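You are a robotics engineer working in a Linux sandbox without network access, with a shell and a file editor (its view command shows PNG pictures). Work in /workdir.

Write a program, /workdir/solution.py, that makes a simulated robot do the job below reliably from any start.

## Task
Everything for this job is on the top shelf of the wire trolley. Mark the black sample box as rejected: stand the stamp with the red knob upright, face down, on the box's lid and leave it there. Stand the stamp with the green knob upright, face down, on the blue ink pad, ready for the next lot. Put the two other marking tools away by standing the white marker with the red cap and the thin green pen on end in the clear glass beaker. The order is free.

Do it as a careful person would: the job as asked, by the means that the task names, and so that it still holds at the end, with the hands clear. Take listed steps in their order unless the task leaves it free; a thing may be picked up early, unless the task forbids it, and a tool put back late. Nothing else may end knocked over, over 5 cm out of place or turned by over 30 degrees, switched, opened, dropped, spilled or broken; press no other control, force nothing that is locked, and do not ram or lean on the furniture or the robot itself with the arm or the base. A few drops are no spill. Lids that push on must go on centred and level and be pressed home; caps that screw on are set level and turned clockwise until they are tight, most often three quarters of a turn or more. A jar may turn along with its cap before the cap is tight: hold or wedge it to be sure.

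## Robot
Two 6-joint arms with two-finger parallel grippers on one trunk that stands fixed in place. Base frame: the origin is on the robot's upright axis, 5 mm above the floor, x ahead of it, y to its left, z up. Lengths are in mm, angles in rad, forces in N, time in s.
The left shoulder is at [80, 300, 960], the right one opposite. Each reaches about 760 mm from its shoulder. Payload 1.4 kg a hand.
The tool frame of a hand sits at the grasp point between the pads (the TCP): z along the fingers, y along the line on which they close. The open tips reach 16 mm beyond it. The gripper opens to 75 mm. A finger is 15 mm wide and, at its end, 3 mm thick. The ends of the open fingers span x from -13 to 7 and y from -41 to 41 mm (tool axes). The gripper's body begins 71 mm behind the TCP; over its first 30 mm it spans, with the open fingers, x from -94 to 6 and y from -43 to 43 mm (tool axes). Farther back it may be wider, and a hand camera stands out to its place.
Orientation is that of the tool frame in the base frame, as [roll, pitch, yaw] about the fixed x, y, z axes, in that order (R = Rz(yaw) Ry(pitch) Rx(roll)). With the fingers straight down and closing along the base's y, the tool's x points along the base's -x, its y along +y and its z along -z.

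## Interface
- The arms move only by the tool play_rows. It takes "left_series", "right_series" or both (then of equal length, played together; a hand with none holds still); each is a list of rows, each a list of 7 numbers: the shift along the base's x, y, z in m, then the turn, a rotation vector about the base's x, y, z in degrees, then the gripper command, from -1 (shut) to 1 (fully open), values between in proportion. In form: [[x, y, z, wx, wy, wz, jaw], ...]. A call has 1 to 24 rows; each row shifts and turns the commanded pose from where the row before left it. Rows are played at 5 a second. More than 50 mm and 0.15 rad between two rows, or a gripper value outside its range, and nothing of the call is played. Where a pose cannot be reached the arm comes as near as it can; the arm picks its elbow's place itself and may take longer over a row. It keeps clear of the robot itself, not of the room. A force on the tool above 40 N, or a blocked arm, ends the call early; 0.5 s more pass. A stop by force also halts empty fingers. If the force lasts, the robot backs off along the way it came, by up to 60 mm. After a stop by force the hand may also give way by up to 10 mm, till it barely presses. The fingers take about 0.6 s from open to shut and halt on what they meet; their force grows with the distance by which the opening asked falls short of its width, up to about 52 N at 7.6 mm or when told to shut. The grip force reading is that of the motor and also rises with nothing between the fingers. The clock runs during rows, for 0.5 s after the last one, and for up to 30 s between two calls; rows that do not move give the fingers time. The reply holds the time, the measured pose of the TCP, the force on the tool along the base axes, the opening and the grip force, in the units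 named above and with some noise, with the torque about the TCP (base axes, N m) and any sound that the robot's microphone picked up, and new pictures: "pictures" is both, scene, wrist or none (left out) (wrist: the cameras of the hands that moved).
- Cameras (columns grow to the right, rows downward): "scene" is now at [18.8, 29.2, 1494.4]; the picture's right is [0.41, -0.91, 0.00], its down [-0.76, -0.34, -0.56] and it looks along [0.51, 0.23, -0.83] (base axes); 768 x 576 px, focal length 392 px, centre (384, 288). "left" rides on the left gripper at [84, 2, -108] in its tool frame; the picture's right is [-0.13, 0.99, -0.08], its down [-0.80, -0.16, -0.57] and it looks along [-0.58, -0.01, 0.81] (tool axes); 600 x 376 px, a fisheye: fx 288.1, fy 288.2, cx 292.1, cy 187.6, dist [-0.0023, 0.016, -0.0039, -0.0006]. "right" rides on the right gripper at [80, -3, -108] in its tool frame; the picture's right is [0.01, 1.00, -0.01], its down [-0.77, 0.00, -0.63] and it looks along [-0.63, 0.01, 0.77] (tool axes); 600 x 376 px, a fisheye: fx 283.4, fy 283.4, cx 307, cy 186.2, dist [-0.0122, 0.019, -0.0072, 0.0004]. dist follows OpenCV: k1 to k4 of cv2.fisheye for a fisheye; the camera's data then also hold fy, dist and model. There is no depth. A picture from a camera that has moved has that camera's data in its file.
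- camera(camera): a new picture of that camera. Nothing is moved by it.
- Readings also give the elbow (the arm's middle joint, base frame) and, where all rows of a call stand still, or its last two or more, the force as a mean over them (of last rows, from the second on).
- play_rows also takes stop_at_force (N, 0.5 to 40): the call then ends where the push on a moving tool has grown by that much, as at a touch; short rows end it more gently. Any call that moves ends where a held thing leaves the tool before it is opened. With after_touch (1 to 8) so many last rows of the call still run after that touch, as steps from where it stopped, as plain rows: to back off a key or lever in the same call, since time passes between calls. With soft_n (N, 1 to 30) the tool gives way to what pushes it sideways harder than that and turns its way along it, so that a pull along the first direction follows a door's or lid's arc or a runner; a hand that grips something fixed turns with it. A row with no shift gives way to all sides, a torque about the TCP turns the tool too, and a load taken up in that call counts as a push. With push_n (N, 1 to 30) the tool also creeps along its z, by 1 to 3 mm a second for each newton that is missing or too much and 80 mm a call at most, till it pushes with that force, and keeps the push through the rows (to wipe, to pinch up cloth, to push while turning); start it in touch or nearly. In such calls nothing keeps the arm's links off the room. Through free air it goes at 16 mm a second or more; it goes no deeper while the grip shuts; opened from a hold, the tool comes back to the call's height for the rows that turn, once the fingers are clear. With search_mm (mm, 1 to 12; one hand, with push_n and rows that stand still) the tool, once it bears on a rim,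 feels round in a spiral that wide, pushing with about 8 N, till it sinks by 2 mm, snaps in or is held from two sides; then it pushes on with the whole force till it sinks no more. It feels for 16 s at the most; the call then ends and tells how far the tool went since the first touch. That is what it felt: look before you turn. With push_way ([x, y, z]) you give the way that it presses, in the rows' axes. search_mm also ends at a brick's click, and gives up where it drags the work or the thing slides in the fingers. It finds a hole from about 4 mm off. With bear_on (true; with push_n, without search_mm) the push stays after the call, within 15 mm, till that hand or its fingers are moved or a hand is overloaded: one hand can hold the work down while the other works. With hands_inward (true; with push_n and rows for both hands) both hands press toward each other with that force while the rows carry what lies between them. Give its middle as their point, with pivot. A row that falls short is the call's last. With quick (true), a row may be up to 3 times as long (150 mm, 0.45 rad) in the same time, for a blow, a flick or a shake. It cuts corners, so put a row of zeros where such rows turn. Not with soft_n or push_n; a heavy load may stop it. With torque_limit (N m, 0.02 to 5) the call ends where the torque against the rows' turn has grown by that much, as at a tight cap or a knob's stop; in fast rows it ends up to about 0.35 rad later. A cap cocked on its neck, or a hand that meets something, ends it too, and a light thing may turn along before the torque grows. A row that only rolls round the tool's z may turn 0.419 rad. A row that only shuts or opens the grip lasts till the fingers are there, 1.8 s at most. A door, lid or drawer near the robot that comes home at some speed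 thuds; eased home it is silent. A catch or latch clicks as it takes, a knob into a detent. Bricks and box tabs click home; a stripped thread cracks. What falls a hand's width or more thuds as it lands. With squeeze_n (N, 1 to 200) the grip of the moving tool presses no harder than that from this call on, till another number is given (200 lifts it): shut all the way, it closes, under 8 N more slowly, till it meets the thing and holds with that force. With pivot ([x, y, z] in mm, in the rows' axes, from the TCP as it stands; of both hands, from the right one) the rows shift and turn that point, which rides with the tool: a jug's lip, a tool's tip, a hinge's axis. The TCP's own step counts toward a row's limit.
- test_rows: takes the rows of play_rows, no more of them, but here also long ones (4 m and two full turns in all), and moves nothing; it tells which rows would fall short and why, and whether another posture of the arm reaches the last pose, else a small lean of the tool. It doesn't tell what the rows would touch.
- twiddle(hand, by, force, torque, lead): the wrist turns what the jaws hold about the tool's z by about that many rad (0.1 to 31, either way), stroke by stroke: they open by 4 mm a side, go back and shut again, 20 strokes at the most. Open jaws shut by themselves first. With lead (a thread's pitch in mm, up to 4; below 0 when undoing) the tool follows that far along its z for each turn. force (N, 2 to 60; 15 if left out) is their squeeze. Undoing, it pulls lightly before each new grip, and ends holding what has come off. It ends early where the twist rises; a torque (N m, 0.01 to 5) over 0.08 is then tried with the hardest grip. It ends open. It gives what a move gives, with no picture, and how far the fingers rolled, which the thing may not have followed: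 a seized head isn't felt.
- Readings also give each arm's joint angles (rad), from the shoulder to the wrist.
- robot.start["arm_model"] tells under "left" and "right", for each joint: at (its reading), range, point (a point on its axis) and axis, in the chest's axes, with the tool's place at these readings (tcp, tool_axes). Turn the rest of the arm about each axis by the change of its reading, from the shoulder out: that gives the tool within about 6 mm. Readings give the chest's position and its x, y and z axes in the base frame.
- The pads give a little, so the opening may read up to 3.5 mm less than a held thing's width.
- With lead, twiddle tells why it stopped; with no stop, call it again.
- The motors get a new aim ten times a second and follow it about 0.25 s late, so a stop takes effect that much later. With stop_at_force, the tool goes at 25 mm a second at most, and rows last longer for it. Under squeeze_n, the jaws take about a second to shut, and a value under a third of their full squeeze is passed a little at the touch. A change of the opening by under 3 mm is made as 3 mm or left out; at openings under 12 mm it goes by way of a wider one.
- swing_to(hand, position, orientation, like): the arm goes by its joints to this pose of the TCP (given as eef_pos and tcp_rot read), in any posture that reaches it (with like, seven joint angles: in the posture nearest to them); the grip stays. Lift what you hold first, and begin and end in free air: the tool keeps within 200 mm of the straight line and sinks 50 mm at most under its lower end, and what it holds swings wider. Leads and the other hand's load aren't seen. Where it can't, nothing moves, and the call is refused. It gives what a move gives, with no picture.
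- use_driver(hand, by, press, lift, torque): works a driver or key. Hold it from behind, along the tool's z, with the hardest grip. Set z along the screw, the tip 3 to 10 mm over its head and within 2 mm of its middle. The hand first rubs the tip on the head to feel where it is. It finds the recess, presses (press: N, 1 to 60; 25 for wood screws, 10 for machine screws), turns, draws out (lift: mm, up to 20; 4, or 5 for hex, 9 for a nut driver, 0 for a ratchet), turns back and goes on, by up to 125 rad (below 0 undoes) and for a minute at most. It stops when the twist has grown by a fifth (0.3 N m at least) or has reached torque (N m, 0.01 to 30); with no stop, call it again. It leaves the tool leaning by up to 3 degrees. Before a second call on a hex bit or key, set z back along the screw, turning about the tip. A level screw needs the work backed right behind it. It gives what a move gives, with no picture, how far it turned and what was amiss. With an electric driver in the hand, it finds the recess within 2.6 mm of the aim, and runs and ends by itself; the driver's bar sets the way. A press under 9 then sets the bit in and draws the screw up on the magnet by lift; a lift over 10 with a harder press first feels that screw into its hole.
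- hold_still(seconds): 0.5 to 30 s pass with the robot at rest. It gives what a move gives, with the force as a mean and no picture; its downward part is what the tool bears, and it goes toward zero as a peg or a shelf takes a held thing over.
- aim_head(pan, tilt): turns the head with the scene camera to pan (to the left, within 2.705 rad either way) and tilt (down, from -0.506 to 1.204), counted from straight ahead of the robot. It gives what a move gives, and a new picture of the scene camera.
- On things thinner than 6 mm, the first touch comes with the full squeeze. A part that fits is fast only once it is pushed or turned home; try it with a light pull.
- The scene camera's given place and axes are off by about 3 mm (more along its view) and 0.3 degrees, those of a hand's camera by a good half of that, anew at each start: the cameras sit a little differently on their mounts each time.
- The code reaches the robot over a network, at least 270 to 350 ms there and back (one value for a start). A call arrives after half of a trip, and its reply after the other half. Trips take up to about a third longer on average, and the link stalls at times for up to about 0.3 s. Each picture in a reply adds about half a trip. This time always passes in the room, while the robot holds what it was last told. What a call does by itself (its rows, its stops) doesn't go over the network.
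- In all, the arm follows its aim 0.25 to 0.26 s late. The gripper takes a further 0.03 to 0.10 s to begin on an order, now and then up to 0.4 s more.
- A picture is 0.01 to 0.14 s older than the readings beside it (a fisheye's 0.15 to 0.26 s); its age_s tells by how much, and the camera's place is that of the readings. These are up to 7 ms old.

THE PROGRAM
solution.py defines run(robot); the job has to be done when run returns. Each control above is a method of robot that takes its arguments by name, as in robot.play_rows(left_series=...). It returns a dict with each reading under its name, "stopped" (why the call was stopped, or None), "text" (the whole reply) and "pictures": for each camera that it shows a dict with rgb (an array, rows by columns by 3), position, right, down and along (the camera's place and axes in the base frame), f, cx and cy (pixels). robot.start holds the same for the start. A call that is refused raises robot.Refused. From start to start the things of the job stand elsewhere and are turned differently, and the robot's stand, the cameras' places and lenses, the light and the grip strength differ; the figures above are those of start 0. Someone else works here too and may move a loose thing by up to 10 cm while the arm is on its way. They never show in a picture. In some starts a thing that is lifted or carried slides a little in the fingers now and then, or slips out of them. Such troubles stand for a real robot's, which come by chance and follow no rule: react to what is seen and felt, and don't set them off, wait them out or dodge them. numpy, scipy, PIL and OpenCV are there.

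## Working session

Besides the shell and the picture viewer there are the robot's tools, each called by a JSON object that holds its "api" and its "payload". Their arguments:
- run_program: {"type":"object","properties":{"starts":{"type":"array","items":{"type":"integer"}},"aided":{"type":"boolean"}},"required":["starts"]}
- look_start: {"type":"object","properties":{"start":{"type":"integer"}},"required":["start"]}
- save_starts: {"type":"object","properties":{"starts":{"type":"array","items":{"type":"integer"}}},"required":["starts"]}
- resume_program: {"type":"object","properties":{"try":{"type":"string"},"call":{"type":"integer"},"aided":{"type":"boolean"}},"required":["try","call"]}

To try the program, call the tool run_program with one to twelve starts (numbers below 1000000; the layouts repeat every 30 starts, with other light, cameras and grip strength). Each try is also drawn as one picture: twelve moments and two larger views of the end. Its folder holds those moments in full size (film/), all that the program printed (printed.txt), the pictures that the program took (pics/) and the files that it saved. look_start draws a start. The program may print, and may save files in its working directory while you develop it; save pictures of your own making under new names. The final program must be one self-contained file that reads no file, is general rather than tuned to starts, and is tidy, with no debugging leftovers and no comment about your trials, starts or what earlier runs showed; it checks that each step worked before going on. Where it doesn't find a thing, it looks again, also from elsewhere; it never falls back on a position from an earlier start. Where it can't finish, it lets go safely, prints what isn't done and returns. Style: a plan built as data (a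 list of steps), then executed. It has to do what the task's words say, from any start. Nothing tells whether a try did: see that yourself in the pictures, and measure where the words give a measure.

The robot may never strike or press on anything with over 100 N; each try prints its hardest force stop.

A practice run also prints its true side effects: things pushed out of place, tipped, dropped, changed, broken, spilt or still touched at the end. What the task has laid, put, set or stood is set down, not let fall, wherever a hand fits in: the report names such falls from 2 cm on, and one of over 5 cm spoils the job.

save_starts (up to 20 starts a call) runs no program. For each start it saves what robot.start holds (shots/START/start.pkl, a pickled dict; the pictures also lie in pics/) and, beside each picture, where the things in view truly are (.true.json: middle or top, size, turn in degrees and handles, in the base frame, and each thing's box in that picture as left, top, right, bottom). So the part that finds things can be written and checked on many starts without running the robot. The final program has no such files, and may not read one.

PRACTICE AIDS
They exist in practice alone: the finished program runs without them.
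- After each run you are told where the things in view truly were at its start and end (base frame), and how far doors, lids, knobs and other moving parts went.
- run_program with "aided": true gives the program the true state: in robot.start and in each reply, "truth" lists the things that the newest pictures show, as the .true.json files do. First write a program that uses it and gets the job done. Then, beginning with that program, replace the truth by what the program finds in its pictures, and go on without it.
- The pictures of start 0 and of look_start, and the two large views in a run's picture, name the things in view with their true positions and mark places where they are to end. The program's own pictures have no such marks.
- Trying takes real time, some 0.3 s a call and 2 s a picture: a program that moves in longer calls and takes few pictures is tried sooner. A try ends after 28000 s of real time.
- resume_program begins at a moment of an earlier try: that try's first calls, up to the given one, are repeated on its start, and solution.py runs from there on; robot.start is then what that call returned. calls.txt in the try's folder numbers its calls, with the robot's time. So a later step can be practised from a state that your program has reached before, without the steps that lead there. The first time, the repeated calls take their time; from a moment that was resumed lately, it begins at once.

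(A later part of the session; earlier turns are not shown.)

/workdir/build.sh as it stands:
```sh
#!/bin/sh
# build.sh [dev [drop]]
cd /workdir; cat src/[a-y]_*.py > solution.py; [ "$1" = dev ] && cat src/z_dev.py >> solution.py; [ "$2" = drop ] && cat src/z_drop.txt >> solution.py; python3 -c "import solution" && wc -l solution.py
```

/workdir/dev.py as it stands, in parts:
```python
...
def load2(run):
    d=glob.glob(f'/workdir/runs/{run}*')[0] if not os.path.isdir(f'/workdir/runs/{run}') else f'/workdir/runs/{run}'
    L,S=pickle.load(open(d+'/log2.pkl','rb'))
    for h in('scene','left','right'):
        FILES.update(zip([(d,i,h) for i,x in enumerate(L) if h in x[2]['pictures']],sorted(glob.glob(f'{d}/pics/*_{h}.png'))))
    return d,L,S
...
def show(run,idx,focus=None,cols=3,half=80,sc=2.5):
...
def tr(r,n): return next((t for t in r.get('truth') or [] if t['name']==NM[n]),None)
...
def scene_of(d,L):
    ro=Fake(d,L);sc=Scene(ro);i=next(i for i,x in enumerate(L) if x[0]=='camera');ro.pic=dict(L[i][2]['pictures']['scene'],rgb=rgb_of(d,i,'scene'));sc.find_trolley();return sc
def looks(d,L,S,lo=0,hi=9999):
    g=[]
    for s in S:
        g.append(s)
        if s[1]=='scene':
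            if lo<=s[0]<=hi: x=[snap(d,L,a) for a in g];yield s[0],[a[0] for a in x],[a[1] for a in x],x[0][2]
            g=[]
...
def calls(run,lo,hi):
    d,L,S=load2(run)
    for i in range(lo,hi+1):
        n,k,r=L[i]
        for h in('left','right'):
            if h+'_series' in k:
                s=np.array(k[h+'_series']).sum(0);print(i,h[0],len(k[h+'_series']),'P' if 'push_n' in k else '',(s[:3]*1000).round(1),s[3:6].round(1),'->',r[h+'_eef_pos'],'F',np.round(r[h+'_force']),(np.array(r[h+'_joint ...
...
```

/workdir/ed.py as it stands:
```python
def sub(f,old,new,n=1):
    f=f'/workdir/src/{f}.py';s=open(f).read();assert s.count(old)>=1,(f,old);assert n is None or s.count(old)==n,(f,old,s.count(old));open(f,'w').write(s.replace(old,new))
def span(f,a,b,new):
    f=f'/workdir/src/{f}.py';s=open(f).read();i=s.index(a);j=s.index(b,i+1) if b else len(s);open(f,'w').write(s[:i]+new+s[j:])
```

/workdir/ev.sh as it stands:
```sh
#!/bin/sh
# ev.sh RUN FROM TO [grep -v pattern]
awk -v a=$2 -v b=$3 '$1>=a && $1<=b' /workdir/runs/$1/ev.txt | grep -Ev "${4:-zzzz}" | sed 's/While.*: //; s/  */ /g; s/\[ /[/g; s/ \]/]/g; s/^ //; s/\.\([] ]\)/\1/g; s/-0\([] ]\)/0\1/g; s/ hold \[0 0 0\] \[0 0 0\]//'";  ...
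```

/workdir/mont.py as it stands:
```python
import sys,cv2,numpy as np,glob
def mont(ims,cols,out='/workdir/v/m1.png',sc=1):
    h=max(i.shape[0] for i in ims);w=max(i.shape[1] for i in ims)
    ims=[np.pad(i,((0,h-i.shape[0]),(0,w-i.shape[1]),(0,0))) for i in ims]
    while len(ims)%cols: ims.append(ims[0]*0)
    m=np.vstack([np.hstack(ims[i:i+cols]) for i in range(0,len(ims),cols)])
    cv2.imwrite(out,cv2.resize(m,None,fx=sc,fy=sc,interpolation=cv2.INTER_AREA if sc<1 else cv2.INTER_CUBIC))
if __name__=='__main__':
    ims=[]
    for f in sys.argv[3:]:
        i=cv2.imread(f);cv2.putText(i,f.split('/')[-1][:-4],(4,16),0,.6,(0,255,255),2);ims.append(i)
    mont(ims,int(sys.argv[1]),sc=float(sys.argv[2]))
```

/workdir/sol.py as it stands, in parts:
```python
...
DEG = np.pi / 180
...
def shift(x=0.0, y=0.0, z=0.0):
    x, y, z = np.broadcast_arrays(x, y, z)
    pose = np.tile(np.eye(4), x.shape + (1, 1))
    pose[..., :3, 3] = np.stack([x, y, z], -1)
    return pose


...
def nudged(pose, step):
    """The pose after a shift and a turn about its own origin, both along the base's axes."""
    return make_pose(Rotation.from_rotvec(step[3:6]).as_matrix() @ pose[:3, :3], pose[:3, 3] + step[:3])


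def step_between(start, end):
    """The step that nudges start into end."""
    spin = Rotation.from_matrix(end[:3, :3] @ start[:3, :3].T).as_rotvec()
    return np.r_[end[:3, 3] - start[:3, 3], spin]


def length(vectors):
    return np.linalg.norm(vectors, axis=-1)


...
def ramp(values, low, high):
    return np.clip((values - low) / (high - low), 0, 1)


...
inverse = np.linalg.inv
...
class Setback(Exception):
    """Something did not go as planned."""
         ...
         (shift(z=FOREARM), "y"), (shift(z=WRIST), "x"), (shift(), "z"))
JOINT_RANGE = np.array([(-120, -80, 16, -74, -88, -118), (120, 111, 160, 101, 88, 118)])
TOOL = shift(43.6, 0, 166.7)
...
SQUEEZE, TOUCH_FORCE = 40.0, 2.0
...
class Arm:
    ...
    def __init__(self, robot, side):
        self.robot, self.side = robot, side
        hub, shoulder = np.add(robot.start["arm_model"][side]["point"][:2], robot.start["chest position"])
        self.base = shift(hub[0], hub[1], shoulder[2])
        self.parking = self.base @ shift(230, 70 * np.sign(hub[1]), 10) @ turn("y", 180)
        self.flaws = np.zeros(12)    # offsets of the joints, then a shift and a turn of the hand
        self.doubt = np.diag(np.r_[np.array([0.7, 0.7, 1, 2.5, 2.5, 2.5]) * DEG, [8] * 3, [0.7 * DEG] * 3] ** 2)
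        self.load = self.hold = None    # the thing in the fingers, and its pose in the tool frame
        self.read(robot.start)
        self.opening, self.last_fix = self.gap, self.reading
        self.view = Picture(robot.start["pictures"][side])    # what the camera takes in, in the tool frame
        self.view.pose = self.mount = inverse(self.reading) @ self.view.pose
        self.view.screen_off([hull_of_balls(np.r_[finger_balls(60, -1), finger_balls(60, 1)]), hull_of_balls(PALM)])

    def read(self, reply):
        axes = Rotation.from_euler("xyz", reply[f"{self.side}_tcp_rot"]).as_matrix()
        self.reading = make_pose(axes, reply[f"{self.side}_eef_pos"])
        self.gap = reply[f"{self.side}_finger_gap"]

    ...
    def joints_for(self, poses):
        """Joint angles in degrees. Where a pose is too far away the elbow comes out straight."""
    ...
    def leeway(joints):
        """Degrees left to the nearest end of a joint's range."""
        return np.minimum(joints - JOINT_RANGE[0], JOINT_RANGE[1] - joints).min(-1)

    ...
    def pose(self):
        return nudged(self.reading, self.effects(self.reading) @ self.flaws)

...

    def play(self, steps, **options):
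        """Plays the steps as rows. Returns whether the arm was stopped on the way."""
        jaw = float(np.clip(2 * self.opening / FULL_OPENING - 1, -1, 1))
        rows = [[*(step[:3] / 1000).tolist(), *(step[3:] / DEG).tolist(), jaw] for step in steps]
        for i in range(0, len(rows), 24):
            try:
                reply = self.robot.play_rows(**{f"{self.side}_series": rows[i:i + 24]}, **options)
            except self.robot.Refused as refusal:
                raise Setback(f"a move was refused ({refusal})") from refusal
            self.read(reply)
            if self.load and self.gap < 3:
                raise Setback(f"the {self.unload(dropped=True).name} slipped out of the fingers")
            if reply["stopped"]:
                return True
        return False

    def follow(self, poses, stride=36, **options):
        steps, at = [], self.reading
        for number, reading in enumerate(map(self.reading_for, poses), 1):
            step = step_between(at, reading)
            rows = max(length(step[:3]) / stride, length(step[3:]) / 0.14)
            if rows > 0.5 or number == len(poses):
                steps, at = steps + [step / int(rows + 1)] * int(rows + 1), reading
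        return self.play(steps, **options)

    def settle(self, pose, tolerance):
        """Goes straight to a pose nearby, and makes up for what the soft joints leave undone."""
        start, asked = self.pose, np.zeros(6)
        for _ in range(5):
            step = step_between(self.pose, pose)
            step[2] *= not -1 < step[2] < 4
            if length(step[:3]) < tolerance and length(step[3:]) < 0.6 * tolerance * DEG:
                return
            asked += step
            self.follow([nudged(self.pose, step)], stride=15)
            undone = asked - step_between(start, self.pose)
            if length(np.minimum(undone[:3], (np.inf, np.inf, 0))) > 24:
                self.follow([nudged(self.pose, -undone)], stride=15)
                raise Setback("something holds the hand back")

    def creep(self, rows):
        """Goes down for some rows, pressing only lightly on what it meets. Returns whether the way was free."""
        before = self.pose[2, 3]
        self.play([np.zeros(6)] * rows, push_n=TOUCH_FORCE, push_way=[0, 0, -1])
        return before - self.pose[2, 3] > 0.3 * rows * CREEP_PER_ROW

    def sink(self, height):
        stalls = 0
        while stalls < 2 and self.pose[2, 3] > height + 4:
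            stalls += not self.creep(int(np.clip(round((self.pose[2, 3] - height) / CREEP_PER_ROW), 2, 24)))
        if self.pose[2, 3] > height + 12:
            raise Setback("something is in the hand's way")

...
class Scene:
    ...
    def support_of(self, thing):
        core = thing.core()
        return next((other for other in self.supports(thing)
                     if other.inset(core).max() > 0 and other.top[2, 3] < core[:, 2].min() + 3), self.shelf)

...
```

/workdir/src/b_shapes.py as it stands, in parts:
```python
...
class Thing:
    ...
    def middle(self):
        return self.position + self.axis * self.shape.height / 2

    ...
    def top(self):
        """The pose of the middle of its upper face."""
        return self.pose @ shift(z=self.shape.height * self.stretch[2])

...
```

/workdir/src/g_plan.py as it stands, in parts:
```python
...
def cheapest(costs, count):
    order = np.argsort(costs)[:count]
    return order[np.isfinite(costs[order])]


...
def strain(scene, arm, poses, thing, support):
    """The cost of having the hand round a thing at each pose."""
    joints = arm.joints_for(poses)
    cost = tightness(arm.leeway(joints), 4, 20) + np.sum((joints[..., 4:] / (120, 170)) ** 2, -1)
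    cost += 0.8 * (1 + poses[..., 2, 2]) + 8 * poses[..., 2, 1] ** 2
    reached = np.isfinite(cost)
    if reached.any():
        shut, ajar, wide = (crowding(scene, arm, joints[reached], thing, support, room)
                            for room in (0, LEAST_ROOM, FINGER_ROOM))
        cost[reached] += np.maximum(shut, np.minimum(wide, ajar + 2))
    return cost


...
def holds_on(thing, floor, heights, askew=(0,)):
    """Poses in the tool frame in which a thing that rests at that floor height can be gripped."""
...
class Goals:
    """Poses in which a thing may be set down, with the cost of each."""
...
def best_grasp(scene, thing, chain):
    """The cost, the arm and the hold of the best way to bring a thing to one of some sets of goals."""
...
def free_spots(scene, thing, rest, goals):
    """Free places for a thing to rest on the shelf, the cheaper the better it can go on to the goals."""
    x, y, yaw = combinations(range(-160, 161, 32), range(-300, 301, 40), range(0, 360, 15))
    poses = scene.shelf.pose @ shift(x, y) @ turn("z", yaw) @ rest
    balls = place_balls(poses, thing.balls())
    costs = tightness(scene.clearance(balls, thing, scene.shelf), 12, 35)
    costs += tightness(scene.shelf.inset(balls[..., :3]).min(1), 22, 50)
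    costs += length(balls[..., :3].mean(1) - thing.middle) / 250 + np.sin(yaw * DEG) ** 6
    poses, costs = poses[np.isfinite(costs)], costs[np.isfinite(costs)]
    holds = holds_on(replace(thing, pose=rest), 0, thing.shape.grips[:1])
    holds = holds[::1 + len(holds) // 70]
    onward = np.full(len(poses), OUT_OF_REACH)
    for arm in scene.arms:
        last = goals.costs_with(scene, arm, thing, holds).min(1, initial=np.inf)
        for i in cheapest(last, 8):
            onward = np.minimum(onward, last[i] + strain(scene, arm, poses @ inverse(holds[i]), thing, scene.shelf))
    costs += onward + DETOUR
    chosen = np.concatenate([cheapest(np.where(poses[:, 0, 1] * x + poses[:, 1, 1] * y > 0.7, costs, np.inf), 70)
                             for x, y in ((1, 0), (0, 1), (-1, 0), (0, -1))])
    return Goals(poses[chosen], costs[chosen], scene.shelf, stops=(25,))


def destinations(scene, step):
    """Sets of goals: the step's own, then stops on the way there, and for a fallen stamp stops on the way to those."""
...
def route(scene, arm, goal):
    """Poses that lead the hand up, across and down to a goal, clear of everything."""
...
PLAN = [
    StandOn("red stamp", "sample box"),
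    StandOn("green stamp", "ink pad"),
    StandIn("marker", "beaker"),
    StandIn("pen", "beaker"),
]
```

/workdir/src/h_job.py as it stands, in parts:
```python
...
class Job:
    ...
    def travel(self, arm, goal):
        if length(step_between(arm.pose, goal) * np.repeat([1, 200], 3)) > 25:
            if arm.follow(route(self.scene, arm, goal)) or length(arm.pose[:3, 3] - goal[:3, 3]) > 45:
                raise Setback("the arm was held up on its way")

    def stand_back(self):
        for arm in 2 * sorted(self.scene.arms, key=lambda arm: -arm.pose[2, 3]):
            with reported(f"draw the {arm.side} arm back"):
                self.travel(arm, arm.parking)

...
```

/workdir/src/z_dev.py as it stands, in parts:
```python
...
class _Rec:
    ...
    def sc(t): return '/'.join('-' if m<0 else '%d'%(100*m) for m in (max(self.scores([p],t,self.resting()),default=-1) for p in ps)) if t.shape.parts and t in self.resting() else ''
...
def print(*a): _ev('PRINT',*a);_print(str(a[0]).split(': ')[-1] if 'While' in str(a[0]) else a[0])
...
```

{"api": "run_program", "payload": {"starts": [11,14,16,17,20], "aided": true}}

```text
start 11: the program ran to its end; ended at 485 s after 270 calls; force stops 0; side effects: none; picture: runs/012_start11/film.png
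truly, at the start (base frame, mm): reject stamp middle [477.0, 67.0, 641.0], turned 6.0 degrees; sample box middle [322.0, 211.0, 619.0], turned 6.0 degrees; pass stamp middle [473.0, 197.0, 627.0], turned 6.0 degrees; ink pad middle [477.0, 67.0, 597.0], turned 6.0 degrees; marker pen middle [308.0, 40.0, 599.0], turned 6.0 degrees; lab beaker middle [481.0, -73.0, 638.0], turned 6.0 degrees; pen middle [363.0, -78.0, 595.0], turned 6.0 degrees; filled resin mould middle [489.0, 297.0, 603.0], turned 6.0 degrees
truly, at the end (base frame, mm): reject stamp middle [322.0, 210.0, 685.0], turned 6.0 degrees; sample box middle [322.0, 211.0, 619.0], turned 6.0 degrees; pass stamp middle [471.0, 73.0, 641.0], turned -173.0 degrees; ink pad middle [477.0, 66.0, 597.0], turned 6.0 degrees; marker pen middle [492.0, -83.0, 661.0], turned -31.0 degrees; lab beaker middle [480.0, -70.0, 638.0], turned 4.0 degrees; pen middle [497.0, -67.0, 657.0], turned -34.0 degrees; filled resin mould middle [489.0, 297.0, 603.0], turned 6.0 degrees
truly, parts that move: bake oven door turns from 0 (shut) to 100 (open) degrees: 0 at the start, 0 to 0 on the way, 0 at the end; bake oven door latch turns from 0 (shut) to 90 (open) degrees: 0 at the start, 0 to 0 on the way, 0 at the end
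the red stamp slipped out of the fingers.
the green stamp slipped out of the fingers.

start 14: the program ran to its end; ended at 1164 s after 475 calls; force stops 0; side effects: pass stamp tipped; reject stamp tipped; pass stamp was dropped, not set down; reject stamp was dropped, not set down; reject stamp was let fall 10 cm into its place; picture: runs/012_start14/film.png
truly, at the start (base frame, mm): reject stamp middle [583.0, -71.0, 628.0], turned -5.0 degrees; sample box middle [457.0, 99.0, 606.0], turned -5.0 degrees; pass stamp middle [602.0, 57.0, 614.0], turned -5.0 degrees; ink pad middle [583.0, -71.0, 584.0], turned -5.0 degrees; marker pen middle [412.0, -66.0, 586.0], turned -5.0 degrees; lab beaker middle [561.0, -210.0, 625.0], turned -5.0 degrees; pen middle [444.0, -192.0, 582.0], turned -5.0 degrees; filled resin mould middle [637.0, 153.0, 590.0], turned -5.0 degrees
truly, at the end (base frame, mm): reject stamp middle [553.0, 33.0, 593.0], turned 0.0 degrees; sample box middle [478.0, 83.0, 606.0], turned -15.0 degrees; pass stamp middle [673.0, -14.0, 593.0], turned -20.0 degrees; ink pad middle [596.0, -77.0, 584.0], turned -7.0 degrees; marker pen middle [593.0, -204.0, 648.0], turned 69.0 degrees; lab beaker middle [581.0, -213.0, 625.0], turned -5.0 degrees; pen middle [588.0, -222.0, 643.0], turned -17.0 degrees
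truly, parts that move: bake oven door latch turns from 0 (shut) to 90 (open) degrees: 0 at the start, 0 to 0 on the way, 0 at the end; bake oven door turns from 0 (shut) to 100 (open) degrees: 0 at the start, 0 to 0 on the way, 0 at the end
the red stamp slipped out of the fingers.
no hand can bring the red stamp to its place.
the green stamp slipped out of the fingers.
something holds the hand back.
something is in the hand's way.
something is in the hand's way.
something holds the hand back.
the red stamp is no longer where it was.
something is in the hand's way.
the green stamp is no longer where it was.
something is in the hand's way.
something is in the hand's way.
the marker slipped out of the fingers.
the marker slipped out of the fingers.
the pen slipped out of the fingers.
the pen is no longer where it was.
no hand can bring the red stamp to its place.
something holds the hand back.
something is in the hand's way.
the arm was held up on its way.
no hand can bring the green stamp to its place.
Not done: stand the red stamp on the sample box.
Not done: stand the green stamp on the ink pad.

start 16: the program ran to its end; ended at 431 s after 202 calls; force stops 0; side effects: reject stamp tipped; reject stamp was dropped, not set down; marker was dropped, not set down; reject stamp was let fall 9 cm into its place; picture: runs/012_start16/film.png
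truly, at the start (base frame, mm): reject stamp middle [496.0, -17.0, 629.0], turned 6.0 degrees; sample box middle [340.0, 127.0, 606.0], turned 6.0 degrees; pass stamp middle [491.0, 113.0, 615.0], turned 6.0 degrees; ink pad middle [496.0, -17.0, 585.0], turned 6.0 degrees; marker pen middle [327.0, -44.0, 587.0], turned 6.0 degrees; lab beaker middle [500.0, -157.0, 625.0], turned 6.0 degrees; pen middle [382.0, -161.0, 583.0], turned 6.0 degrees; filled resin mould middle [507.0, 214.0, 591.0], turned 6.0 degrees
truly, at the end (base frame, mm): reject stamp middle [338.0, 198.0, 650.0], turned 12.0 degrees; sample box middle [340.0, 127.0, 606.0], turned 6.0 degrees; pass stamp middle [499.0, -18.0, 629.0], turned -169.0 degrees; ink pad middle [496.0, -17.0, 585.0], turned 6.0 degrees; marker pen middle [517.0, -174.0, 652.0], turned -33.0 degrees; lab beaker middle [500.0, -157.0, 625.0], turned 6.0 degrees; pen middle [511.0, -156.0, 643.0], turned -12.0 degrees
truly, parts that move: bake oven door turns from 0 (shut) to 100 (open) degrees: 0 at the start, 0 to 0 on the way, 0 at the end; bake oven door latch turns from 0 (shut) to 90 (open) degrees: 0 at the start, 0 to 0 on the way, 0 at the end
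the red stamp slipped out of the fingers.
no hand can bring the red stamp to its place.
the green stamp slipped out of the fingers.
the marker slipped out of the fingers.
no hand can bring the red stamp to its place.
Not done: stand the red stamp on the sample box.

start 17: the program ran to its end; ended at 608 s after 302 calls; force stops 0; side effects: none; picture: runs/012_start17/film.png
truly, at the start (base frame, mm): reject stamp middle [591.0, -4.0, 632.0], turned -3.0 degrees; sample box middle [459.0, 162.0, 610.0], turned -3.0 degrees; pass stamp middle [606.0, 126.0, 618.0], turned -3.0 degrees; ink pad middle [591.0, -4.0, 588.0], turned -3.0 degrees; marker pen middle [420.0, -4.0, 590.0], turned -3.0 degrees; lab beaker middle [573.0, -143.0, 629.0], turned -3.0 degrees; pen middle [456.0, -129.0, 586.0], turned -3.0 degrees
truly, at the end (base frame, mm): reject stamp middle [462.0, 160.0, 676.0], turned -23.0 degrees; sample box middle [464.0, 162.0, 610.0], turned -3.0 degrees; pass stamp middle [598.0, -5.0, 632.0], turned -160.0 degrees; ink pad middle [596.0, -4.0, 588.0], turned -3.0 degrees; marker pen middle [595.0, -135.0, 653.0], turned 44.0 degrees; lab beaker middle [577.0, -143.0, 629.0], turned -3.0 degrees; pen middle [592.0, -150.0, 652.0], turned 1.0 degrees
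truly, parts that move: bake oven door turns from 0 (shut) to 100 (open) degrees: 0 at the start, 0 to 0 on the way, 0 at the end; bake oven door latch turns from 0 (shut) to 90 (open) degrees: 0 at the start, 0 to 0 on the way, 0 at the end
the red stamp slipped out of the fingers.
the marker is no longer where it was.
the green stamp slipped out of the fingers.

start 20: the program ran to its end; ended at 444 s after 218 calls; force stops 0; side effects: reject stamp tipped; reject stamp was dropped, not set down; reject stamp was let fall 9 cm into its place; picture: runs/012_start20/film.png
truly, at the start (base frame, mm): reject stamp middle [472.0, -4.0, 645.0], turned 5.0 degrees; sample box middle [317.0, 140.0, 622.0], turned 5.0 degrees; pass stamp middle [467.0, 125.0, 631.0], turned 5.0 degrees; ink pad middle [472.0, -4.0, 601.0], turned 5.0 degrees; marker pen middle [302.0, -30.0, 603.0], turned 5.0 degrees; lab beaker middle [475.0, -145.0, 641.0], turned 5.0 degrees; pen middle [356.0, -148.0, 599.0], turned 5.0 degrees; filled resin mould middle [484.0, 226.0, 607.0], turned 5.0 degrees
truly, at the end (base frame, mm): reject stamp middle [302.0, 213.0, 665.0], turned 15.0 degrees; sample box middle [317.0, 140.0, 622.0], turned 5.0 degrees; pass stamp middle [473.0, -6.0, 645.0], turned 6.0 degrees; ink pad middle [472.0, -5.0, 601.0], turned 5.0 degrees; marker pen middle [491.0, -160.0, 665.0], turned -46.0 degrees; lab beaker middle [479.0, -147.0, 641.0], turned 4.0 degrees; pen middle [492.0, -145.0, 660.0], turned -33.0 degrees; filled resin mould middle [484.0, 226.0, 607.0], turned 5.0 degrees
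the red stamp slipped out of the fingers.
no hand can bring the red stamp to its place.
the green stamp slipped out of the fingers.
no hand can bring the red stamp to its place.
Not done: stand the red stamp on the sample box.
```

```bash
cd /workdir && ./ev.sh 012_start14 44 100 'fix|look' | cut -c1-100 | head -30; cat > t23.py <<'EOF'
from dev import *
run,i,name=sys.argv[1],int(sys.argv[2]),sys.argv[3]
d,L,S=load2(run);sc=scene_of(d,L)
i,ps,rgbs,th=next(looks(d,L,S,i));sc.things.update(th);t=th[name];st=[x for x in PLAN if x.thing==name][0]
print(i,t.middle.round(),t.pose[2,:3].round(2),sc.support_of(t).name)
D=destinations(sc,st);print([(len(g.costs),g.costs.min(initial=99).round(1)) for g in D])
H=holds_on(t,sc.support_of(t).top[2,3],t.shape.grips,range(-2,3));print([np.isfinite(strain(sc,a,t.pose@inverse(H),t,sc.support_of(t))).sum() for a in sc.arms],best_grasp(sc,t,D)[0])
EOF
python3 t23.py 012_start16 30 'red stamp';python3 t23.py 012_start20 30 'red stamp'; ./ev.sh 012_start20 22 34 'fix' | cut -c1-120
```

```text
44 fingers r 0 28.9
47 SET_DOWN 
49 PRINT DROP green stamp [584 -52 692]
50 PRINT the green stamp slipped out of the fingers.
52 travel r [290 -370 970] y0 t0
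53 INSPECT [588.93485044 27.57678594 569]
54 travel r [478 -54 855] y-80 t-19
56 PICK_UP 
57 travel r [290 -370 970] y0 t0
58 fingers l 41 40.8
60 travel l [588 52 732] y68 t-29
63 travel l [588 52 647] y71 t-28
66 settle 1 [0.3 0.7 -2.1] [0.2 0 0.4]
76 PRINT something holds the hand back.
76 INSPECT [590.8739036 26.93513821 569]
78 travel l [290 370 970] y0 t0
79 travel r [494 -22 817] y-80 t-10
81 PICK_UP 
82 travel r [290 -370 970] y0 t0
83 fingers l 41 40.8
85 travel l [589 51 648] y35 t-24
90 settle 3 [-0.3 -0.6 -3] [-0.1 0 0]
91 ODD None [(left hand out of reach, approached as far as the arm can, row 7 (row 7: the arm is str
92 ODD None [(left hand out of reach, approached as far as the arm can, row 3 (row 3: the arm is str
92 PRINT something is in the hands way.
92 INSPECT [588.53747763 26.16631364 569]
94 travel l [290 370 970] y0 t0
95 travel r [491 -23 817] y-80 t-10
97 PICK_UP 
98 travel r [290 -370 970] y0 t0
31 [343. 200. 651.] [ 0.04  1.   -0.02] sample box
[(150, np.float64(0.0)), (280, np.float64(3.3)), (0, np.float64(99.0))]
[np.int64(101), np.int64(74)] inf
31 [304. 216. 658.] [-0.02  1.   -0.06] sample box
[(150, np.float64(0.0)), (280, np.float64(3.1)), (0, np.float64(99.0))]
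[np.int64(93), np.int64(70)] inf
23 PRINT DROP red stamp [324 143 781]
24 PRINT the red stamp slipped out of the fingers.
26 travel r [290 -370 970] y0 t0
27 look sam+89 ink+96 red+90 gre+78 bea+ mar+95 pen+94 res+92 rim [16@102]
27 INSPECT [302.34380086 216.2009969 589]
29 travel l [328 173 760] y-100 t0
31 look sam+87/64 ink+94/96 red+77/88 gre+72/- bea+ mar+84/95 pen+94/94 res+91/- rim [1@256, 16@102]
31 PICK_UP 
31 PRINT no hand can bring the red stamp to its place.
31 CARRY_OUT stand the green stamp on the ink pad
31 PICK_UP 
32 fingers l 53 53.5
33 travel l [467 127 708] y-24 t11
```

```bash
cd /workdir && cat >> dev.py <<'EOF'
def moves(run,lim=2.5,names=('sample box','ink pad','beaker')):
    d,L,S=load2(run);T={};j0={}
    for j,x in enumerate(L):
        o=[]
        for n in names:
            t=tr(x[2],n)
            if t:
                c=np.array(t['centre'])
                if n in T and length(c-T[n])>lim: o.append('%s(%d)%s'%(n[:3],j0[n],(c-T[n]).round()))
                T[n]=c;j0[n]=j
        if o: print(j,*o)
EOF
python3 -c "
from dev import *
moves('012_start14',3.5);print();moves('012_start17');calls('012_start14',67,76)"
```

```text
134 sam(133)[ 34. -23.   0.] ink(133)[11. -4.  0.] bea(133)[ 8. -3.  0.]
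211 sam(210)[-9.  2.  0.]
337 bea(336)[4. 0. 0.]
338 bea(337)[5. 0. 0.]

145 sam(144)[ 3. -1.  0.] ink(144)[3. 0. 0.]
67 l 17 P [0. 0. 0.] [0. 0. 0.] -> [592.7, 46.3, 608.4] F [-5.  1.  4.] [ 15.7  95.7   0.   38.6  26.4  68.6 105.3] 40.8 
68 l 4 P [0. 0. 0.] [0. 0. 0.] -> [594.6, 45.8, 599.1] F [-5.  2.  3.] [ 15.7  98.7   0.   34.6  27.   68.6 105.2] 40.8 
71 l 1  [ 0.6  1.3 -1.2] [-1.  -0.1 -2.7] -> [599.3, 46.5, 601.2] F [-10.   3.   7.] [ 15.1 102.7   0.   26.   31.4  67.1 102.4] 40.8 
72 l 1  [-3.9  0.5 -3.6] [-0.3  0.8 -0.4] -> [599.1, 45.3, 602.4] F [ 2.  0. -0.] [ 15.  103.9   0.   23.5  32.8  66.  102.1] 40.8 
73 l 1  [-3.7  1.7 -4.8] [0.6 0.6 0.2] -> [598.5, 44.1, 600.9] F [ 6. -2.  1.] [ 15.  103.1   0.   25.9  30.6  65.8 102.2] 40.8 
74 l 1  [-3.1  2.9 -3.3] [1.  1.  0.2] -> [597.7, 45.5, 601.1] F [-2.  1.  3.] [ 15.  103.3   0.   25.   32.1  66.2 102.1] 40.8 
75 l 1  [-2.3  1.5 -3.5] [0.4 0.5 0.1] -> [597.6, 45.5, 601.5] F [ 6. -0.  2.] [ 15.  104.    0.   23.3  33.4  66.2 102.1] 40.8 
76 l 2  [15.  -8.  18.9] [-2.1 -3.2 -0.2] -> [598.7, 44.6, 602.8] F [ 3.  0. -1.] [ 15.  103.6   0.   24.2  32.4  65.9 102.2] 40.8 
```

```bash
cd /workdir && ./ev.sh 012_start14 124 136 'fix|look' | cut -c1-100;  ./ev.sh 012_start17 132 152 'fix|look' | cut -c1-100; python3 -c "
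from dev import *
calls('012_start14',133,135);calls('012_start17',144,146)
d,L,S=load2('012_start14');print([v for k,v in L[91][2].items() if 'reach' in k])
print([s[0] for s in S if 124<s[0]<140])
show('012_start14',[s[0] for s in S if 124<s[0]<134][-2:],cols=2)"
```

```text
126 ODD None [(left hand out of reach, approached as far as the arm can, row 3 (row 3: the arm is st
129 ODD None [(left hand out of reach, approached as far as the arm can, row 1 (row 1: the arm is st
130 ODD None [(left hand out of reach, approached as far as the arm can, row 1 (row 1: the arm is st
131 ODD None [(left hand out of reach, approached as far as the arm can, row 1 (row 1: the arm is st
132 ODD None [(left hand out of reach, approached as far as the arm can, row 1 (row 1: the arm is st
133 ODD None [(left hand out of reach, approached as far as the arm can, row 1 (row 1: the arm is st
134 ODD stopped in row 9 (left hand): the arm was blocked (forearm on something outside); the comman
134 PRINT something holds the hand back.
134 INSPECT [599.59133704 20.84821729 569]
136 travel l [290 370 970] y0 t0
132 travel l [591 10 697] y-84 t73
137 settle 3 [-0.5 0.4 -2] [0 0.2 -0.3]
142 settle 2 [1.6 0.6 1.7] [-0.2 -0.4 0.2]
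146 touch 4 8.2 [6.5 -1.3]
149 fingers l 41 41.4
152 CARRY_OUT stand the marker in the beaker
152 PICK_UP 
133 l 2  [ 1.1  2.2 -4.8] [ 5.2 12.5 -2.1] -> [608.0, 39.9, 604.5] F [-0.  0.  2.] [ 14.8 108.    0.   16.6  30.9  64.2  96.3] 40.8 
134 l 9  [ -5.4 -12.1  20.8] [-25.9 -62.4  10.6] -> [642.2, 19.0, 710.0] F [ 6. -1. -4.] [ 17.2 109.3   0.   46.1 -71.1  70.  108. ] 40.8 stopped in row 9 (left hand): the arm was blocked (forearm on something outside); the commanded pose is now the measured one
135 l 24  [-186.1  308.   204.7] [ 83.7  47.  -11.2] -> [455.6, 325.2, 906.8] F [ 3. -0. -1.] [-6.7 20.7  0.  96.9 43.4 86.1 12.7] 40.8 
144 l 2 P [0. 0. 0.] [0. 0. 0.] -> [590.3, 10.4, 666.0] F [-11.   5.  11.] [ 14.5  93.9   0.   55.6 -37.2  22.1 -24.5] 28.5 
145 l 2 P [0. 0. 0.] [0. 0. 0.] -> [593.1, 9.8, 666.3] F [-8.  2.  8.] [ 14.5  94.6   0.   54.1 -37.   22.1 -24. ] 28.5 
146 l 1 P [0. 0. 0.] [0. 0. 0.] -> [594.3, 9.4, 666.5] F [-7.  3.  9.] [ 14.5  94.9   0.   53.6 -37.   22.1 -23.9] 28.5 
['row 7 (row 7: the arm is stretched; short by 0.0 mm and 0.0 rad)']
[127, 128, 138, 139]
```

View /workdir/v/m1.png

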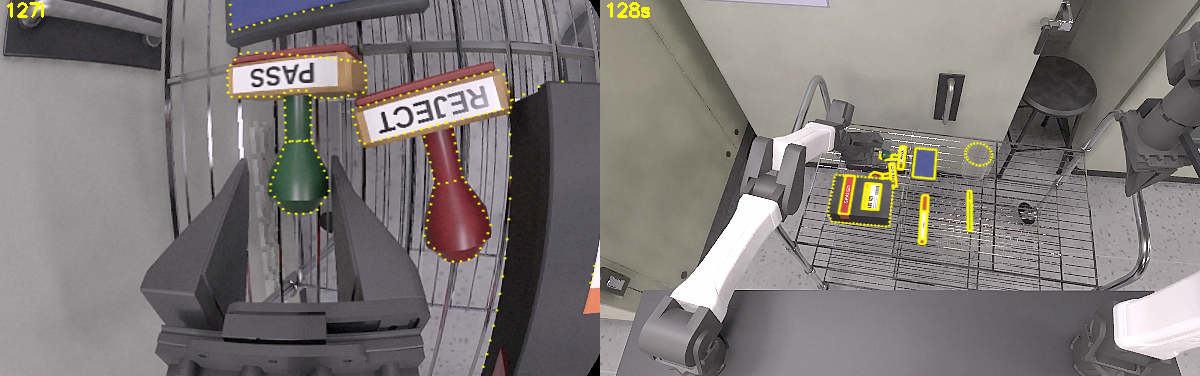

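```bash
cd /workdir && grep -c ODD runs/01[01]*/ev.txt | tr '\n' ' '; cat > e7.py <<'EOF'
from ed import *
sub('e_arm','''            if reply["stopped"]:''','''            if reply["stopped"] or "out of reach" in reply["text"]:''')
sub('e_arm','''        return self.play(steps, **options)
''','''        if self.play(steps) or length(self.pose[:3, 3] - poses[-1][:3, 3]) > 50:
            raise self.snag("the arm was held up on its way")
''')
sub('e_arm','stride=36, **options):','stride=36):')
sub('e_arm','''    def play(self''','''    def snag(self, what):
        """Takes note of a pose that gave trouble."""
        self.snags.append(self.pose)
        return Setback(what)

    def play(self''')
sub('e_arm','''        self.read(robot.start)
''','''        self.snags = []
        self.read(robot.start)
''')
span('e_arm','''        start, asked = self.pose''','    def creep','''        asked = self.pose[:3, 3]
        for _ in range(5):
            step = step_between(self.pose, pose)
            step[2] *= not -1 < step[2] < 4
            if length(step[:3]) < tolerance and length(step[3:]) < 0.6 * tolerance * DEG:
                return
            asked += step[:3]
            self.follow([nudged(self.pose, step)], stride=15)
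            undone = np.minimum(asked - self.pose[:3, 3], (np.inf, np.inf, 0))
            if length(undone) > 24:
                self.follow([shift(*-0.7 * undone) @ self.pose], stride=15)
                raise self.snag("something holds the hand back")

''')
sub('e_arm','''        self.play([np.zeros(6)] * rows, push_n=TOUCH_FORCE, push_way=[0, 0, -1])
''','''        if self.play([np.zeros(6)] * rows, push_n=TOUCH_FORCE, push_way=[0, 0, -1]):
            raise self.snag("the arm was held up on its way down")
''')
sub('e_arm','''raise Setback("something is in''','''raise self.snag("something is in''')
sub('e_arm','(-120, -80, 16,','(-120, -80, 21,')
span('h_job','            if arm.follow(route','\n    def stand_back','''            arm.follow(route(self.scene, arm, goal))
''')
sub('g_plan','''    reached = np.isfinite(cost)
''','''    for snag in arm.snags:
        cost += 2 * ramp(length(length((poses - snag) / (1, 1, 1, 200))), 0.7, 0.3)
    reached = np.isfinite(cost)
''')
sub('g_plan','''    poses, costs = poses[np.isfinite(costs)], costs[np.isfinite(costs)]
''','''    poses, quadrants, costs = (values[np.isfinite(costs)] for values in (poses, yaw // 90, costs))
''')
span('g_plan','    chosen = np.concatenate([cheapest','    return Goals(poses[chosen]','''    chosen = np.concatenate([cheapest(np.where(quadrants == quadrant, costs, np.inf), 70) for quadrant in range(4)])
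''')
EOF
python3 e7.py; cat >> t23.py <<'EOF'
a=sc.arms[0];H=holds_on(t,sc.support_of(t).top[2,3],t.shape.grips);P=t.pose@inverse(H);J=a.joints_for(P);print(a.leeway(J).round()[::2]);print(strain(sc,a,P,t,sc.support_of(t)).round(1)[::2])
EOF
python3 t23.py 012_start16 30 'red stamp';python3 t23.py 012_start20 30 'red stamp'; (python3 t13.py 0 1 2 3 4 5 6 7 8 9 10 11 12 13 14 >o1 & python3 t13.py 15 16 17 18 19 20 21 22 23 24 25 26 27 28 29 > o2; wait); grep -h FAIL o1 o2; cat o1 o2 | grep -E ' ([6-9]|[0-9][0-9])\.[0-9][lr] -?[0-9]*/'
```

```text
runs/010_start19/ev.txt:0 runs/010_start2/ev.txt:0 runs/010_start3/ev.txt:0 runs/010_start4/ev.txt:0 runs/010_start5/ev.txt:0 runs/010_start9/ev.txt:1 runs/011_start10/ev.txt:0 runs/011_start11/ev.txt:0 runs/011_start12/ev.txt:0 runs/011_start14/ev.txt:1 runs/011_start15/ev.txt:0 runs/011_start16/ev.txt:0 31 [343. 200. 651.] [ 0.04  1.   -0.02] sample box
[(150, np.float64(0.0)), (280, np.float64(3.3)), (280, np.float64(7.6))]
[np.int64(101), np.int64(70)] 10.594137936938603
[ 34.  28.  23.  17.  12.   6.  -0.  -7. -15. -23.  36.  45.  52.  57.
  50.  44.  39.  37.  36.]
[inf inf inf inf inf inf inf inf inf inf 1.3 2.1 inf inf inf inf inf inf
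 inf]
31 [304. 216. 658.] [-0.02  1.   -0.06] sample box
[(150, np.float64(0.0)), (280, np.float64(3.1)), (280, np.float64(7.5))]
[np.int64(93), np.int64(69)] 10.843771859669111
[ 37.  32.  25.  19.  12.   5.  -2. -10. -18. -26.  42.  50.  54.  46.
  38.  32.  28.  26.  25.]
[inf inf inf inf inf inf inf inf inf inf 1.2 3.2 inf inf inf inf inf inf
 inf]
```

```bash
cd /workdir && ./build.sh dev
```

```text
1489 solution.py
```

{"api": "run_program", "payload": {"starts": [21,22,23,24,25,26,27,28,29,30], "aided": true}}

```text
start 21: the program ran to its end; ended at 403 s after 224 calls; force stops 0; side effects: none; picture: runs/013_start21/film.png
truly, at the start (base frame, mm): reject stamp middle [560.0, -11.0, 627.0], turned 5.0 degrees; sample box middle [406.0, 134.0, 603.0], turned 5.0 degrees; pass stamp middle [556.0, 119.0, 613.0], turned 5.0 degrees; ink pad middle [560.0, -11.0, 583.0], turned 5.0 degrees; marker pen middle [391.0, -36.0, 585.0], turned 5.0 degrees; lab beaker middle [562.0, -151.0, 624.0], turned 5.0 degrees; pen middle [444.0, -155.0, 581.0], turned 5.0 degrees; filled resin mould middle [573.0, 219.0, 589.0], turned 5.0 degrees
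truly, at the end (base frame, mm): reject stamp middle [406.0, 135.0, 667.0], turned 16.0 degrees; sample box middle [406.0, 134.0, 603.0], turned 5.0 degrees; pass stamp middle [560.0, -11.0, 627.0], turned 4.0 degrees; ink pad middle [560.0, -11.0, 583.0], turned 5.0 degrees; marker pen middle [578.0, -157.0, 646.0], turned -34.0 degrees; lab beaker middle [563.0, -151.0, 624.0], turned 5.0 degrees; pen middle [570.0, -142.0, 641.0], turned 20.0 degrees
truly, parts that move: bake oven door latch turns from 0 (shut) to 90 (open) degrees: 0 at the start, 0 to 0 on the way, 0 at the end; bake oven door turns from 0 (shut) to 100 (open) degrees: 0 at the start, 0 to 0 on the way, 0 at the end
the fingers missed the pen.

start 22: the program ran to its end; ended at 424 s after 229 calls; force stops 0; side effects: none; picture: runs/013_start22/film.png
truly, at the start (base frame, mm): reject stamp middle [578.0, -10.0, 643.0], turned 5.0 degrees; sample box middle [425.0, 138.0, 621.0], turned 5.0 degrees; pass stamp middle [576.0, 120.0, 629.0], turned 5.0 degrees; ink pad middle [578.0, -10.0, 599.0], turned 5.0 degrees; marker pen middle [408.0, -33.0, 601.0], turned 5.0 degrees; lab beaker middle [579.0, -150.0, 639.0], turned 5.0 degrees; pen middle [461.0, -152.0, 597.0], turned 5.0 degrees
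truly, at the end (base frame, mm): reject stamp middle [424.0, 139.0, 686.0], turned 35.0 degrees; sample box middle [425.0, 138.0, 621.0], turned 5.0 degrees; pass stamp middle [581.0, -11.0, 643.0], turned 4.0 degrees; ink pad middle [579.0, -11.0, 599.0], turned 4.0 degrees; marker pen middle [590.0, -137.0, 662.0], turned 68.0 degrees; lab beaker middle [580.0, -149.0, 639.0], turned 5.0 degrees; pen middle [591.0, -156.0, 657.0], turned 2.0 degrees
truly, parts that move: bake oven door latch turns from 0 (shut) to 90 (open) degrees: 0 at the start, 0 to 0 on the way, 0 at the end; bake oven door turns from 0 (shut) to 100 (open) degrees: 0 at the start, 0 to 0 on the way, 0 at the end
the beaker is out of sight.

start 23: the program ran to its end; ended at 362 s after 203 calls; force stops 0; side effects: none; picture: runs/013_start23/film.png
truly, at the start (base frame, mm): reject stamp middle [545.0, -57.0, 640.0], turned -7.0 degrees; sample box middle [423.0, 117.0, 618.0], turned -7.0 degrees; pass stamp middle [567.0, 71.0, 626.0], turned -7.0 degrees; ink pad middle [545.0, -57.0, 596.0], turned -7.0 degrees; marker pen middle [374.0, -47.0, 598.0], turned -7.0 degrees; lab beaker middle [518.0, -194.0, 636.0], turned -7.0 degrees; pen middle [402.0, -173.0, 594.0], turned -7.0 degrees
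truly, at the end (base frame, mm): reject stamp middle [425.0, 117.0, 683.0], turned 24.0 degrees; sample box middle [423.0, 117.0, 618.0], turned -7.0 degrees; pass stamp middle [548.0, -59.0, 640.0], turned -7.0 degrees; ink pad middle [545.0, -57.0, 596.0], turned -7.0 degrees; marker pen middle [533.0, -184.0, 659.0], turned 57.0 degrees; lab beaker middle [520.0, -194.0, 636.0], turned -7.0 degrees; pen middle [526.0, -205.0, 654.0], turned -32.0 degrees
truly, parts that move: bake oven door turns from 0 (shut) to 100 (open) degrees: 0 at the start, 0 to 0 on the way, 0 at the end; bake oven door latch turns from 0 (shut) to 90 (open) degrees: 0 at the start, 0 to 0 on the way, 0 at the end

start 24: the program ran to its end; ended at 420 s after 217 calls; force stops 0; side effects: none; picture: runs/013_start24/film.png
truly, at the start (base frame, mm): reject stamp middle [573.0, 12.0, 638.0], turned 5.0 degrees; sample box middle [420.0, 159.0, 615.0], turned 5.0 degrees; pass stamp middle [570.0, 142.0, 624.0], turned 5.0 degrees; ink pad middle [573.0, 12.0, 594.0], turned 5.0 degrees; marker pen middle [403.0, -12.0, 596.0], turned 5.0 degrees; lab beaker middle [574.0, -128.0, 635.0], turned 5.0 degrees; pen middle [456.0, -131.0, 592.0], turned 5.0 degrees; filled resin mould middle [588.0, 242.0, 600.0], turned 5.0 degrees
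truly, at the end (base frame, mm): reject stamp middle [421.0, 159.0, 680.0], turned 4.0 degrees; sample box middle [420.0, 159.0, 615.0], turned 5.0 degrees; pass stamp middle [577.0, 8.0, 638.0], turned 5.0 degrees; ink pad middle [573.0, 11.0, 594.0], turned 5.0 degrees; marker pen middle [592.0, -114.0, 658.0], turned 77.0 degrees; lab beaker middle [583.0, -127.0, 635.0], turned 5.0 degrees; pen middle [596.0, -131.0, 653.0], turned 17.0 degrees
truly, parts that move: bake oven door latch turns from 0 (shut) to 90 (open) degrees: 0 at the start, 0 to 0 on the way, 0 at the end; bake oven door turns from 0 (shut) to 100 (open) degrees: 0 at the start, 0 to 0 on the way, 0 at the end
the pen slipped out of the fingers.

start 25: the program ran to its end; ended at 357 s after 198 calls; force stops 0; side effects: none; picture: runs/013_start25/film.png
truly, at the start (base frame, mm): reject stamp middle [524.0, -12.0, 629.0], turned -3.0 degrees; sample box middle [391.0, 154.0, 607.0], turned -3.0 degrees; pass stamp middle [538.0, 117.0, 615.0], turned -3.0 degrees; ink pad middle [524.0, -12.0, 585.0], turned -3.0 degrees; marker pen middle [352.0, -13.0, 587.0], turned -3.0 degrees; lab beaker middle [506.0, -151.0, 626.0], turned -3.0 degrees; pen middle [389.0, -138.0, 583.0], turned -3.0 degrees; filled resin mould middle [569.0, 214.0, 591.0], turned -3.0 degrees
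truly, at the end (base frame, mm): reject stamp middle [390.0, 157.0, 673.0], turned 7.0 degrees; sample box middle [391.0, 154.0, 607.0], turned -3.0 degrees; pass stamp middle [524.0, -13.0, 629.0], turned -3.0 degrees; ink pad middle [524.0, -12.0, 585.0], turned -3.0 degrees; marker pen middle [520.0, -160.0, 648.0], turned -36.0 degrees; lab beaker middle [507.0, -152.0, 626.0], turned -3.0 degrees; pen middle [511.0, -142.0, 644.0], turned 37.0 degrees
truly, parts that move: bake oven door latch turns from 0 (shut) to 90 (open) degrees: 0 at the start, 0 to 0 on the way, 0 at the end; bake oven door turns from 0 (shut) to 100 (open) degrees: 0 at the start, 0 to 0 on the way, 0 at the end

start 26: the program ran to its end; ended at 705 s after 361 calls; force stops 1, the hardest at 40 N; side effects: marker on the floor; picture: runs/013_start26/film.png
truly, at the start (base frame, mm): reject stamp middle [614.0, 36.0, 636.0], turned -1.0 degrees; sample box middle [477.0, 198.0, 614.0], turned -1.0 degrees; pass stamp middle [625.0, 166.0, 622.0], turned -1.0 degrees; ink pad middle [614.0, 36.0, 592.0], turned -1.0 degrees; marker pen middle [443.0, 31.0, 594.0], turned -1.0 degrees; lab beaker middle [600.0, -103.0, 633.0], turned -1.0 degrees; pen middle [483.0, -93.0, 590.0], turned -1.0 degrees
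truly, at the end (base frame, mm): reject stamp middle [475.0, 199.0, 680.0], turned 18.0 degrees; sample box middle [477.0, 199.0, 614.0], turned -1.0 degrees; pass stamp middle [617.0, 35.0, 636.0], turned -1.0 degrees; ink pad middle [613.0, 36.0, 592.0], turned -1.0 degrees; marker pen middle [450.0, 499.0, 8.0], turned -121.0 degrees; lab beaker middle [613.0, -98.0, 633.0], turned -1.0 degrees; pen middle [633.0, -91.0, 658.0], turned 5.0 degrees
truly, parts that move: bake oven door turns from 0 (shut) to 100 (open) degrees: 0 at the start, 0 to 0 on the way, 0 at the end; bake oven door latch turns from 0 (shut) to 90 (open) degrees: 0 at the start, 0 to 0 on the way, 0 at the end
the marker is no longer where it was.
the marker is no longer where it was.
something is in the hand's way.
the beaker is out of sight.
the arm was held up on its way.
the fingers missed the marker.
the marker is nowhere to be seen.
Not done: stand the marker in the beaker.

start 27: the program ran to its end; ended at 405 s after 231 calls; force stops 0; side effects: none; picture: runs/013_start27/film.png
truly, at the start (base frame, mm): reject stamp middle [563.0, 9.0, 646.0], turned 5.0 degrees; sample box middle [409.0, 154.0, 623.0], turned 5.0 degrees; pass stamp middle [559.0, 139.0, 632.0], turned 5.0 degrees; ink pad middle [563.0, 9.0, 602.0], turned 5.0 degrees; marker pen middle [394.0, -16.0, 604.0], turned 5.0 degrees; lab beaker middle [566.0, -131.0, 642.0], turned 5.0 degrees; pen middle [448.0, -135.0, 600.0], turned 5.0 degrees
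truly, at the end (base frame, mm): reject stamp middle [408.0, 153.0, 688.0], turned 5.0 degrees; sample box middle [409.0, 154.0, 623.0], turned 5.0 degrees; pass stamp middle [561.0, 8.0, 646.0], turned 4.0 degrees; ink pad middle [563.0, 9.0, 602.0], turned 5.0 degrees; marker pen middle [574.0, -143.0, 665.0], turned -50.0 degrees; lab beaker middle [566.0, -129.0, 642.0], turned 5.0 degrees; pen middle [582.0, -129.0, 661.0], turned -52.0 degrees
truly, parts that move: bake oven door turns from 0 (shut) to 100 (open) degrees: 0 at the start, 0 to 0 on the way, 0 at the end; bake oven door latch turns from 0 (shut) to 90 (open) degrees: 0 at the start, 0 to 0 on the way, 0 at the end
the resin mould is no longer where it was.
the green stamp slipped out of the fingers.

start 28: the program ran to its end; ended at 346 s after 196 calls; force stops 0; side effects: none; picture: runs/013_start28/film.png
truly, at the start (base frame, mm): reject stamp middle [591.0, -55.0, 633.0], turned -1.0 degrees; sample box middle [454.0, 107.0, 611.0], turned -1.0 degrees; pass stamp middle [602.0, 74.0, 619.0], turned -1.0 degrees; ink pad middle [591.0, -55.0, 589.0], turned -1.0 degrees; marker pen middle [420.0, -61.0, 591.0], turned -1.0 degrees; lab beaker middle [577.0, -195.0, 630.0], turned -1.0 degrees; pen middle [459.0, -185.0, 587.0], turned -1.0 degrees; filled resin mould middle [630.0, 172.0, 595.0], turned -1.0 degrees
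truly, at the end (base frame, mm): reject stamp middle [454.0, 108.0, 677.0], turned 20.0 degrees; sample box middle [454.0, 107.0, 611.0], turned -1.0 degrees; pass stamp middle [593.0, -58.0, 633.0], turned -3.0 degrees; ink pad middle [591.0, -56.0, 589.0], turned -2.0 degrees; marker pen middle [595.0, -184.0, 652.0], turned 61.0 degrees; lab beaker middle [584.0, -194.0, 630.0], turned -3.0 degrees; pen middle [586.0, -207.0, 648.0], turned -36.0 degrees

start 29: the program ran to its end; ended at 373 s after 214 calls; force stops 0; side effects: none; picture: runs/013_start29/film.png
truly, at the start (base frame, mm): reject stamp middle [613.0, 157.0, 629.0], turned 1.0 degrees; sample box middle [469.0, 313.0, 605.0], turned 1.0 degrees; pass stamp middle [618.0, 287.0, 615.0], turned 1.0 degrees; ink pad middle [613.0, 157.0, 585.0], turned 1.0 degrees; marker pen middle [442.0, 144.0, 587.0], turned 1.0 degrees; lab beaker middle [606.0, 17.0, 626.0], turned 1.0 degrees; pen middle [487.0, 22.0, 583.0], turned 1.0 degrees
truly, at the end (base frame, mm): reject stamp middle [463.0, 314.0, 669.0], turned 21.0 degrees; sample box middle [469.0, 313.0, 605.0], turned 1.0 degrees; pass stamp middle [605.0, 158.0, 629.0], turned 21.0 degrees; ink pad middle [613.0, 157.0, 585.0], turned 1.0 degrees; marker pen middle [615.0, 2.0, 649.0], turned -57.0 degrees; lab beaker middle [606.0, 17.0, 626.0], turned 1.0 degrees; pen middle [619.0, 17.0, 646.0], turned -31.0 degrees
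truly, parts that move: bake oven door turns from 0 (shut) to 100 (open) degrees: 0 at the start, 0 to 0 on the way, 0 at the end; bake oven door latch turns from 0 (shut) to 90 (open) degrees: 0 at the start, 0 to 0 on the way, 0 at the end
something holds the hand back.

start 30: the program ran to its end; ended at 347 s after 193 calls; force stops 0; side effects: none; picture: runs/013_start30/film.png
truly, at the start (base frame, mm): reject stamp middle [565.0, 140.0, 631.0], turned -2.0 degrees; sample box middle [431.0, 305.0, 608.0], turned -2.0 degrees; pass stamp middle [578.0, 270.0, 617.0], turned -2.0 degrees; ink pad middle [565.0, 140.0, 587.0], turned -2.0 degrees; marker pen middle [394.0, 137.0, 589.0], turned -2.0 degrees; lab beaker middle [549.0, 1.0, 627.0], turned -2.0 degrees; pen middle [432.0, 13.0, 585.0], turned -2.0 degrees
truly, at the end (base frame, mm): reject stamp middle [429.0, 305.0, 674.0], turned 18.0 degrees; sample box middle [431.0, 305.0, 608.0], turned -2.0 degrees; pass stamp middle [567.0, 141.0, 631.0], turned -5.0 degrees; ink pad middle [565.0, 140.0, 587.0], turned -2.0 degrees; marker pen middle [565.0, 3.0, 650.0], turned 11.0 degrees; lab beaker middle [551.0, 0.0, 627.0], turned -2.0 degrees; pen middle [561.0, -12.0, 647.0], turned 4.0 degrees
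truly, parts that move: bake oven door turns from 0 (shut) to 100 (open) degrees: 0 at the start, 0 to 0 on the way, 0 at the end; bake oven door latch turns from 0 (shut) to 90 (open) degrees: 0 at the start, 0 to 0 on the way, 0 at the end
```

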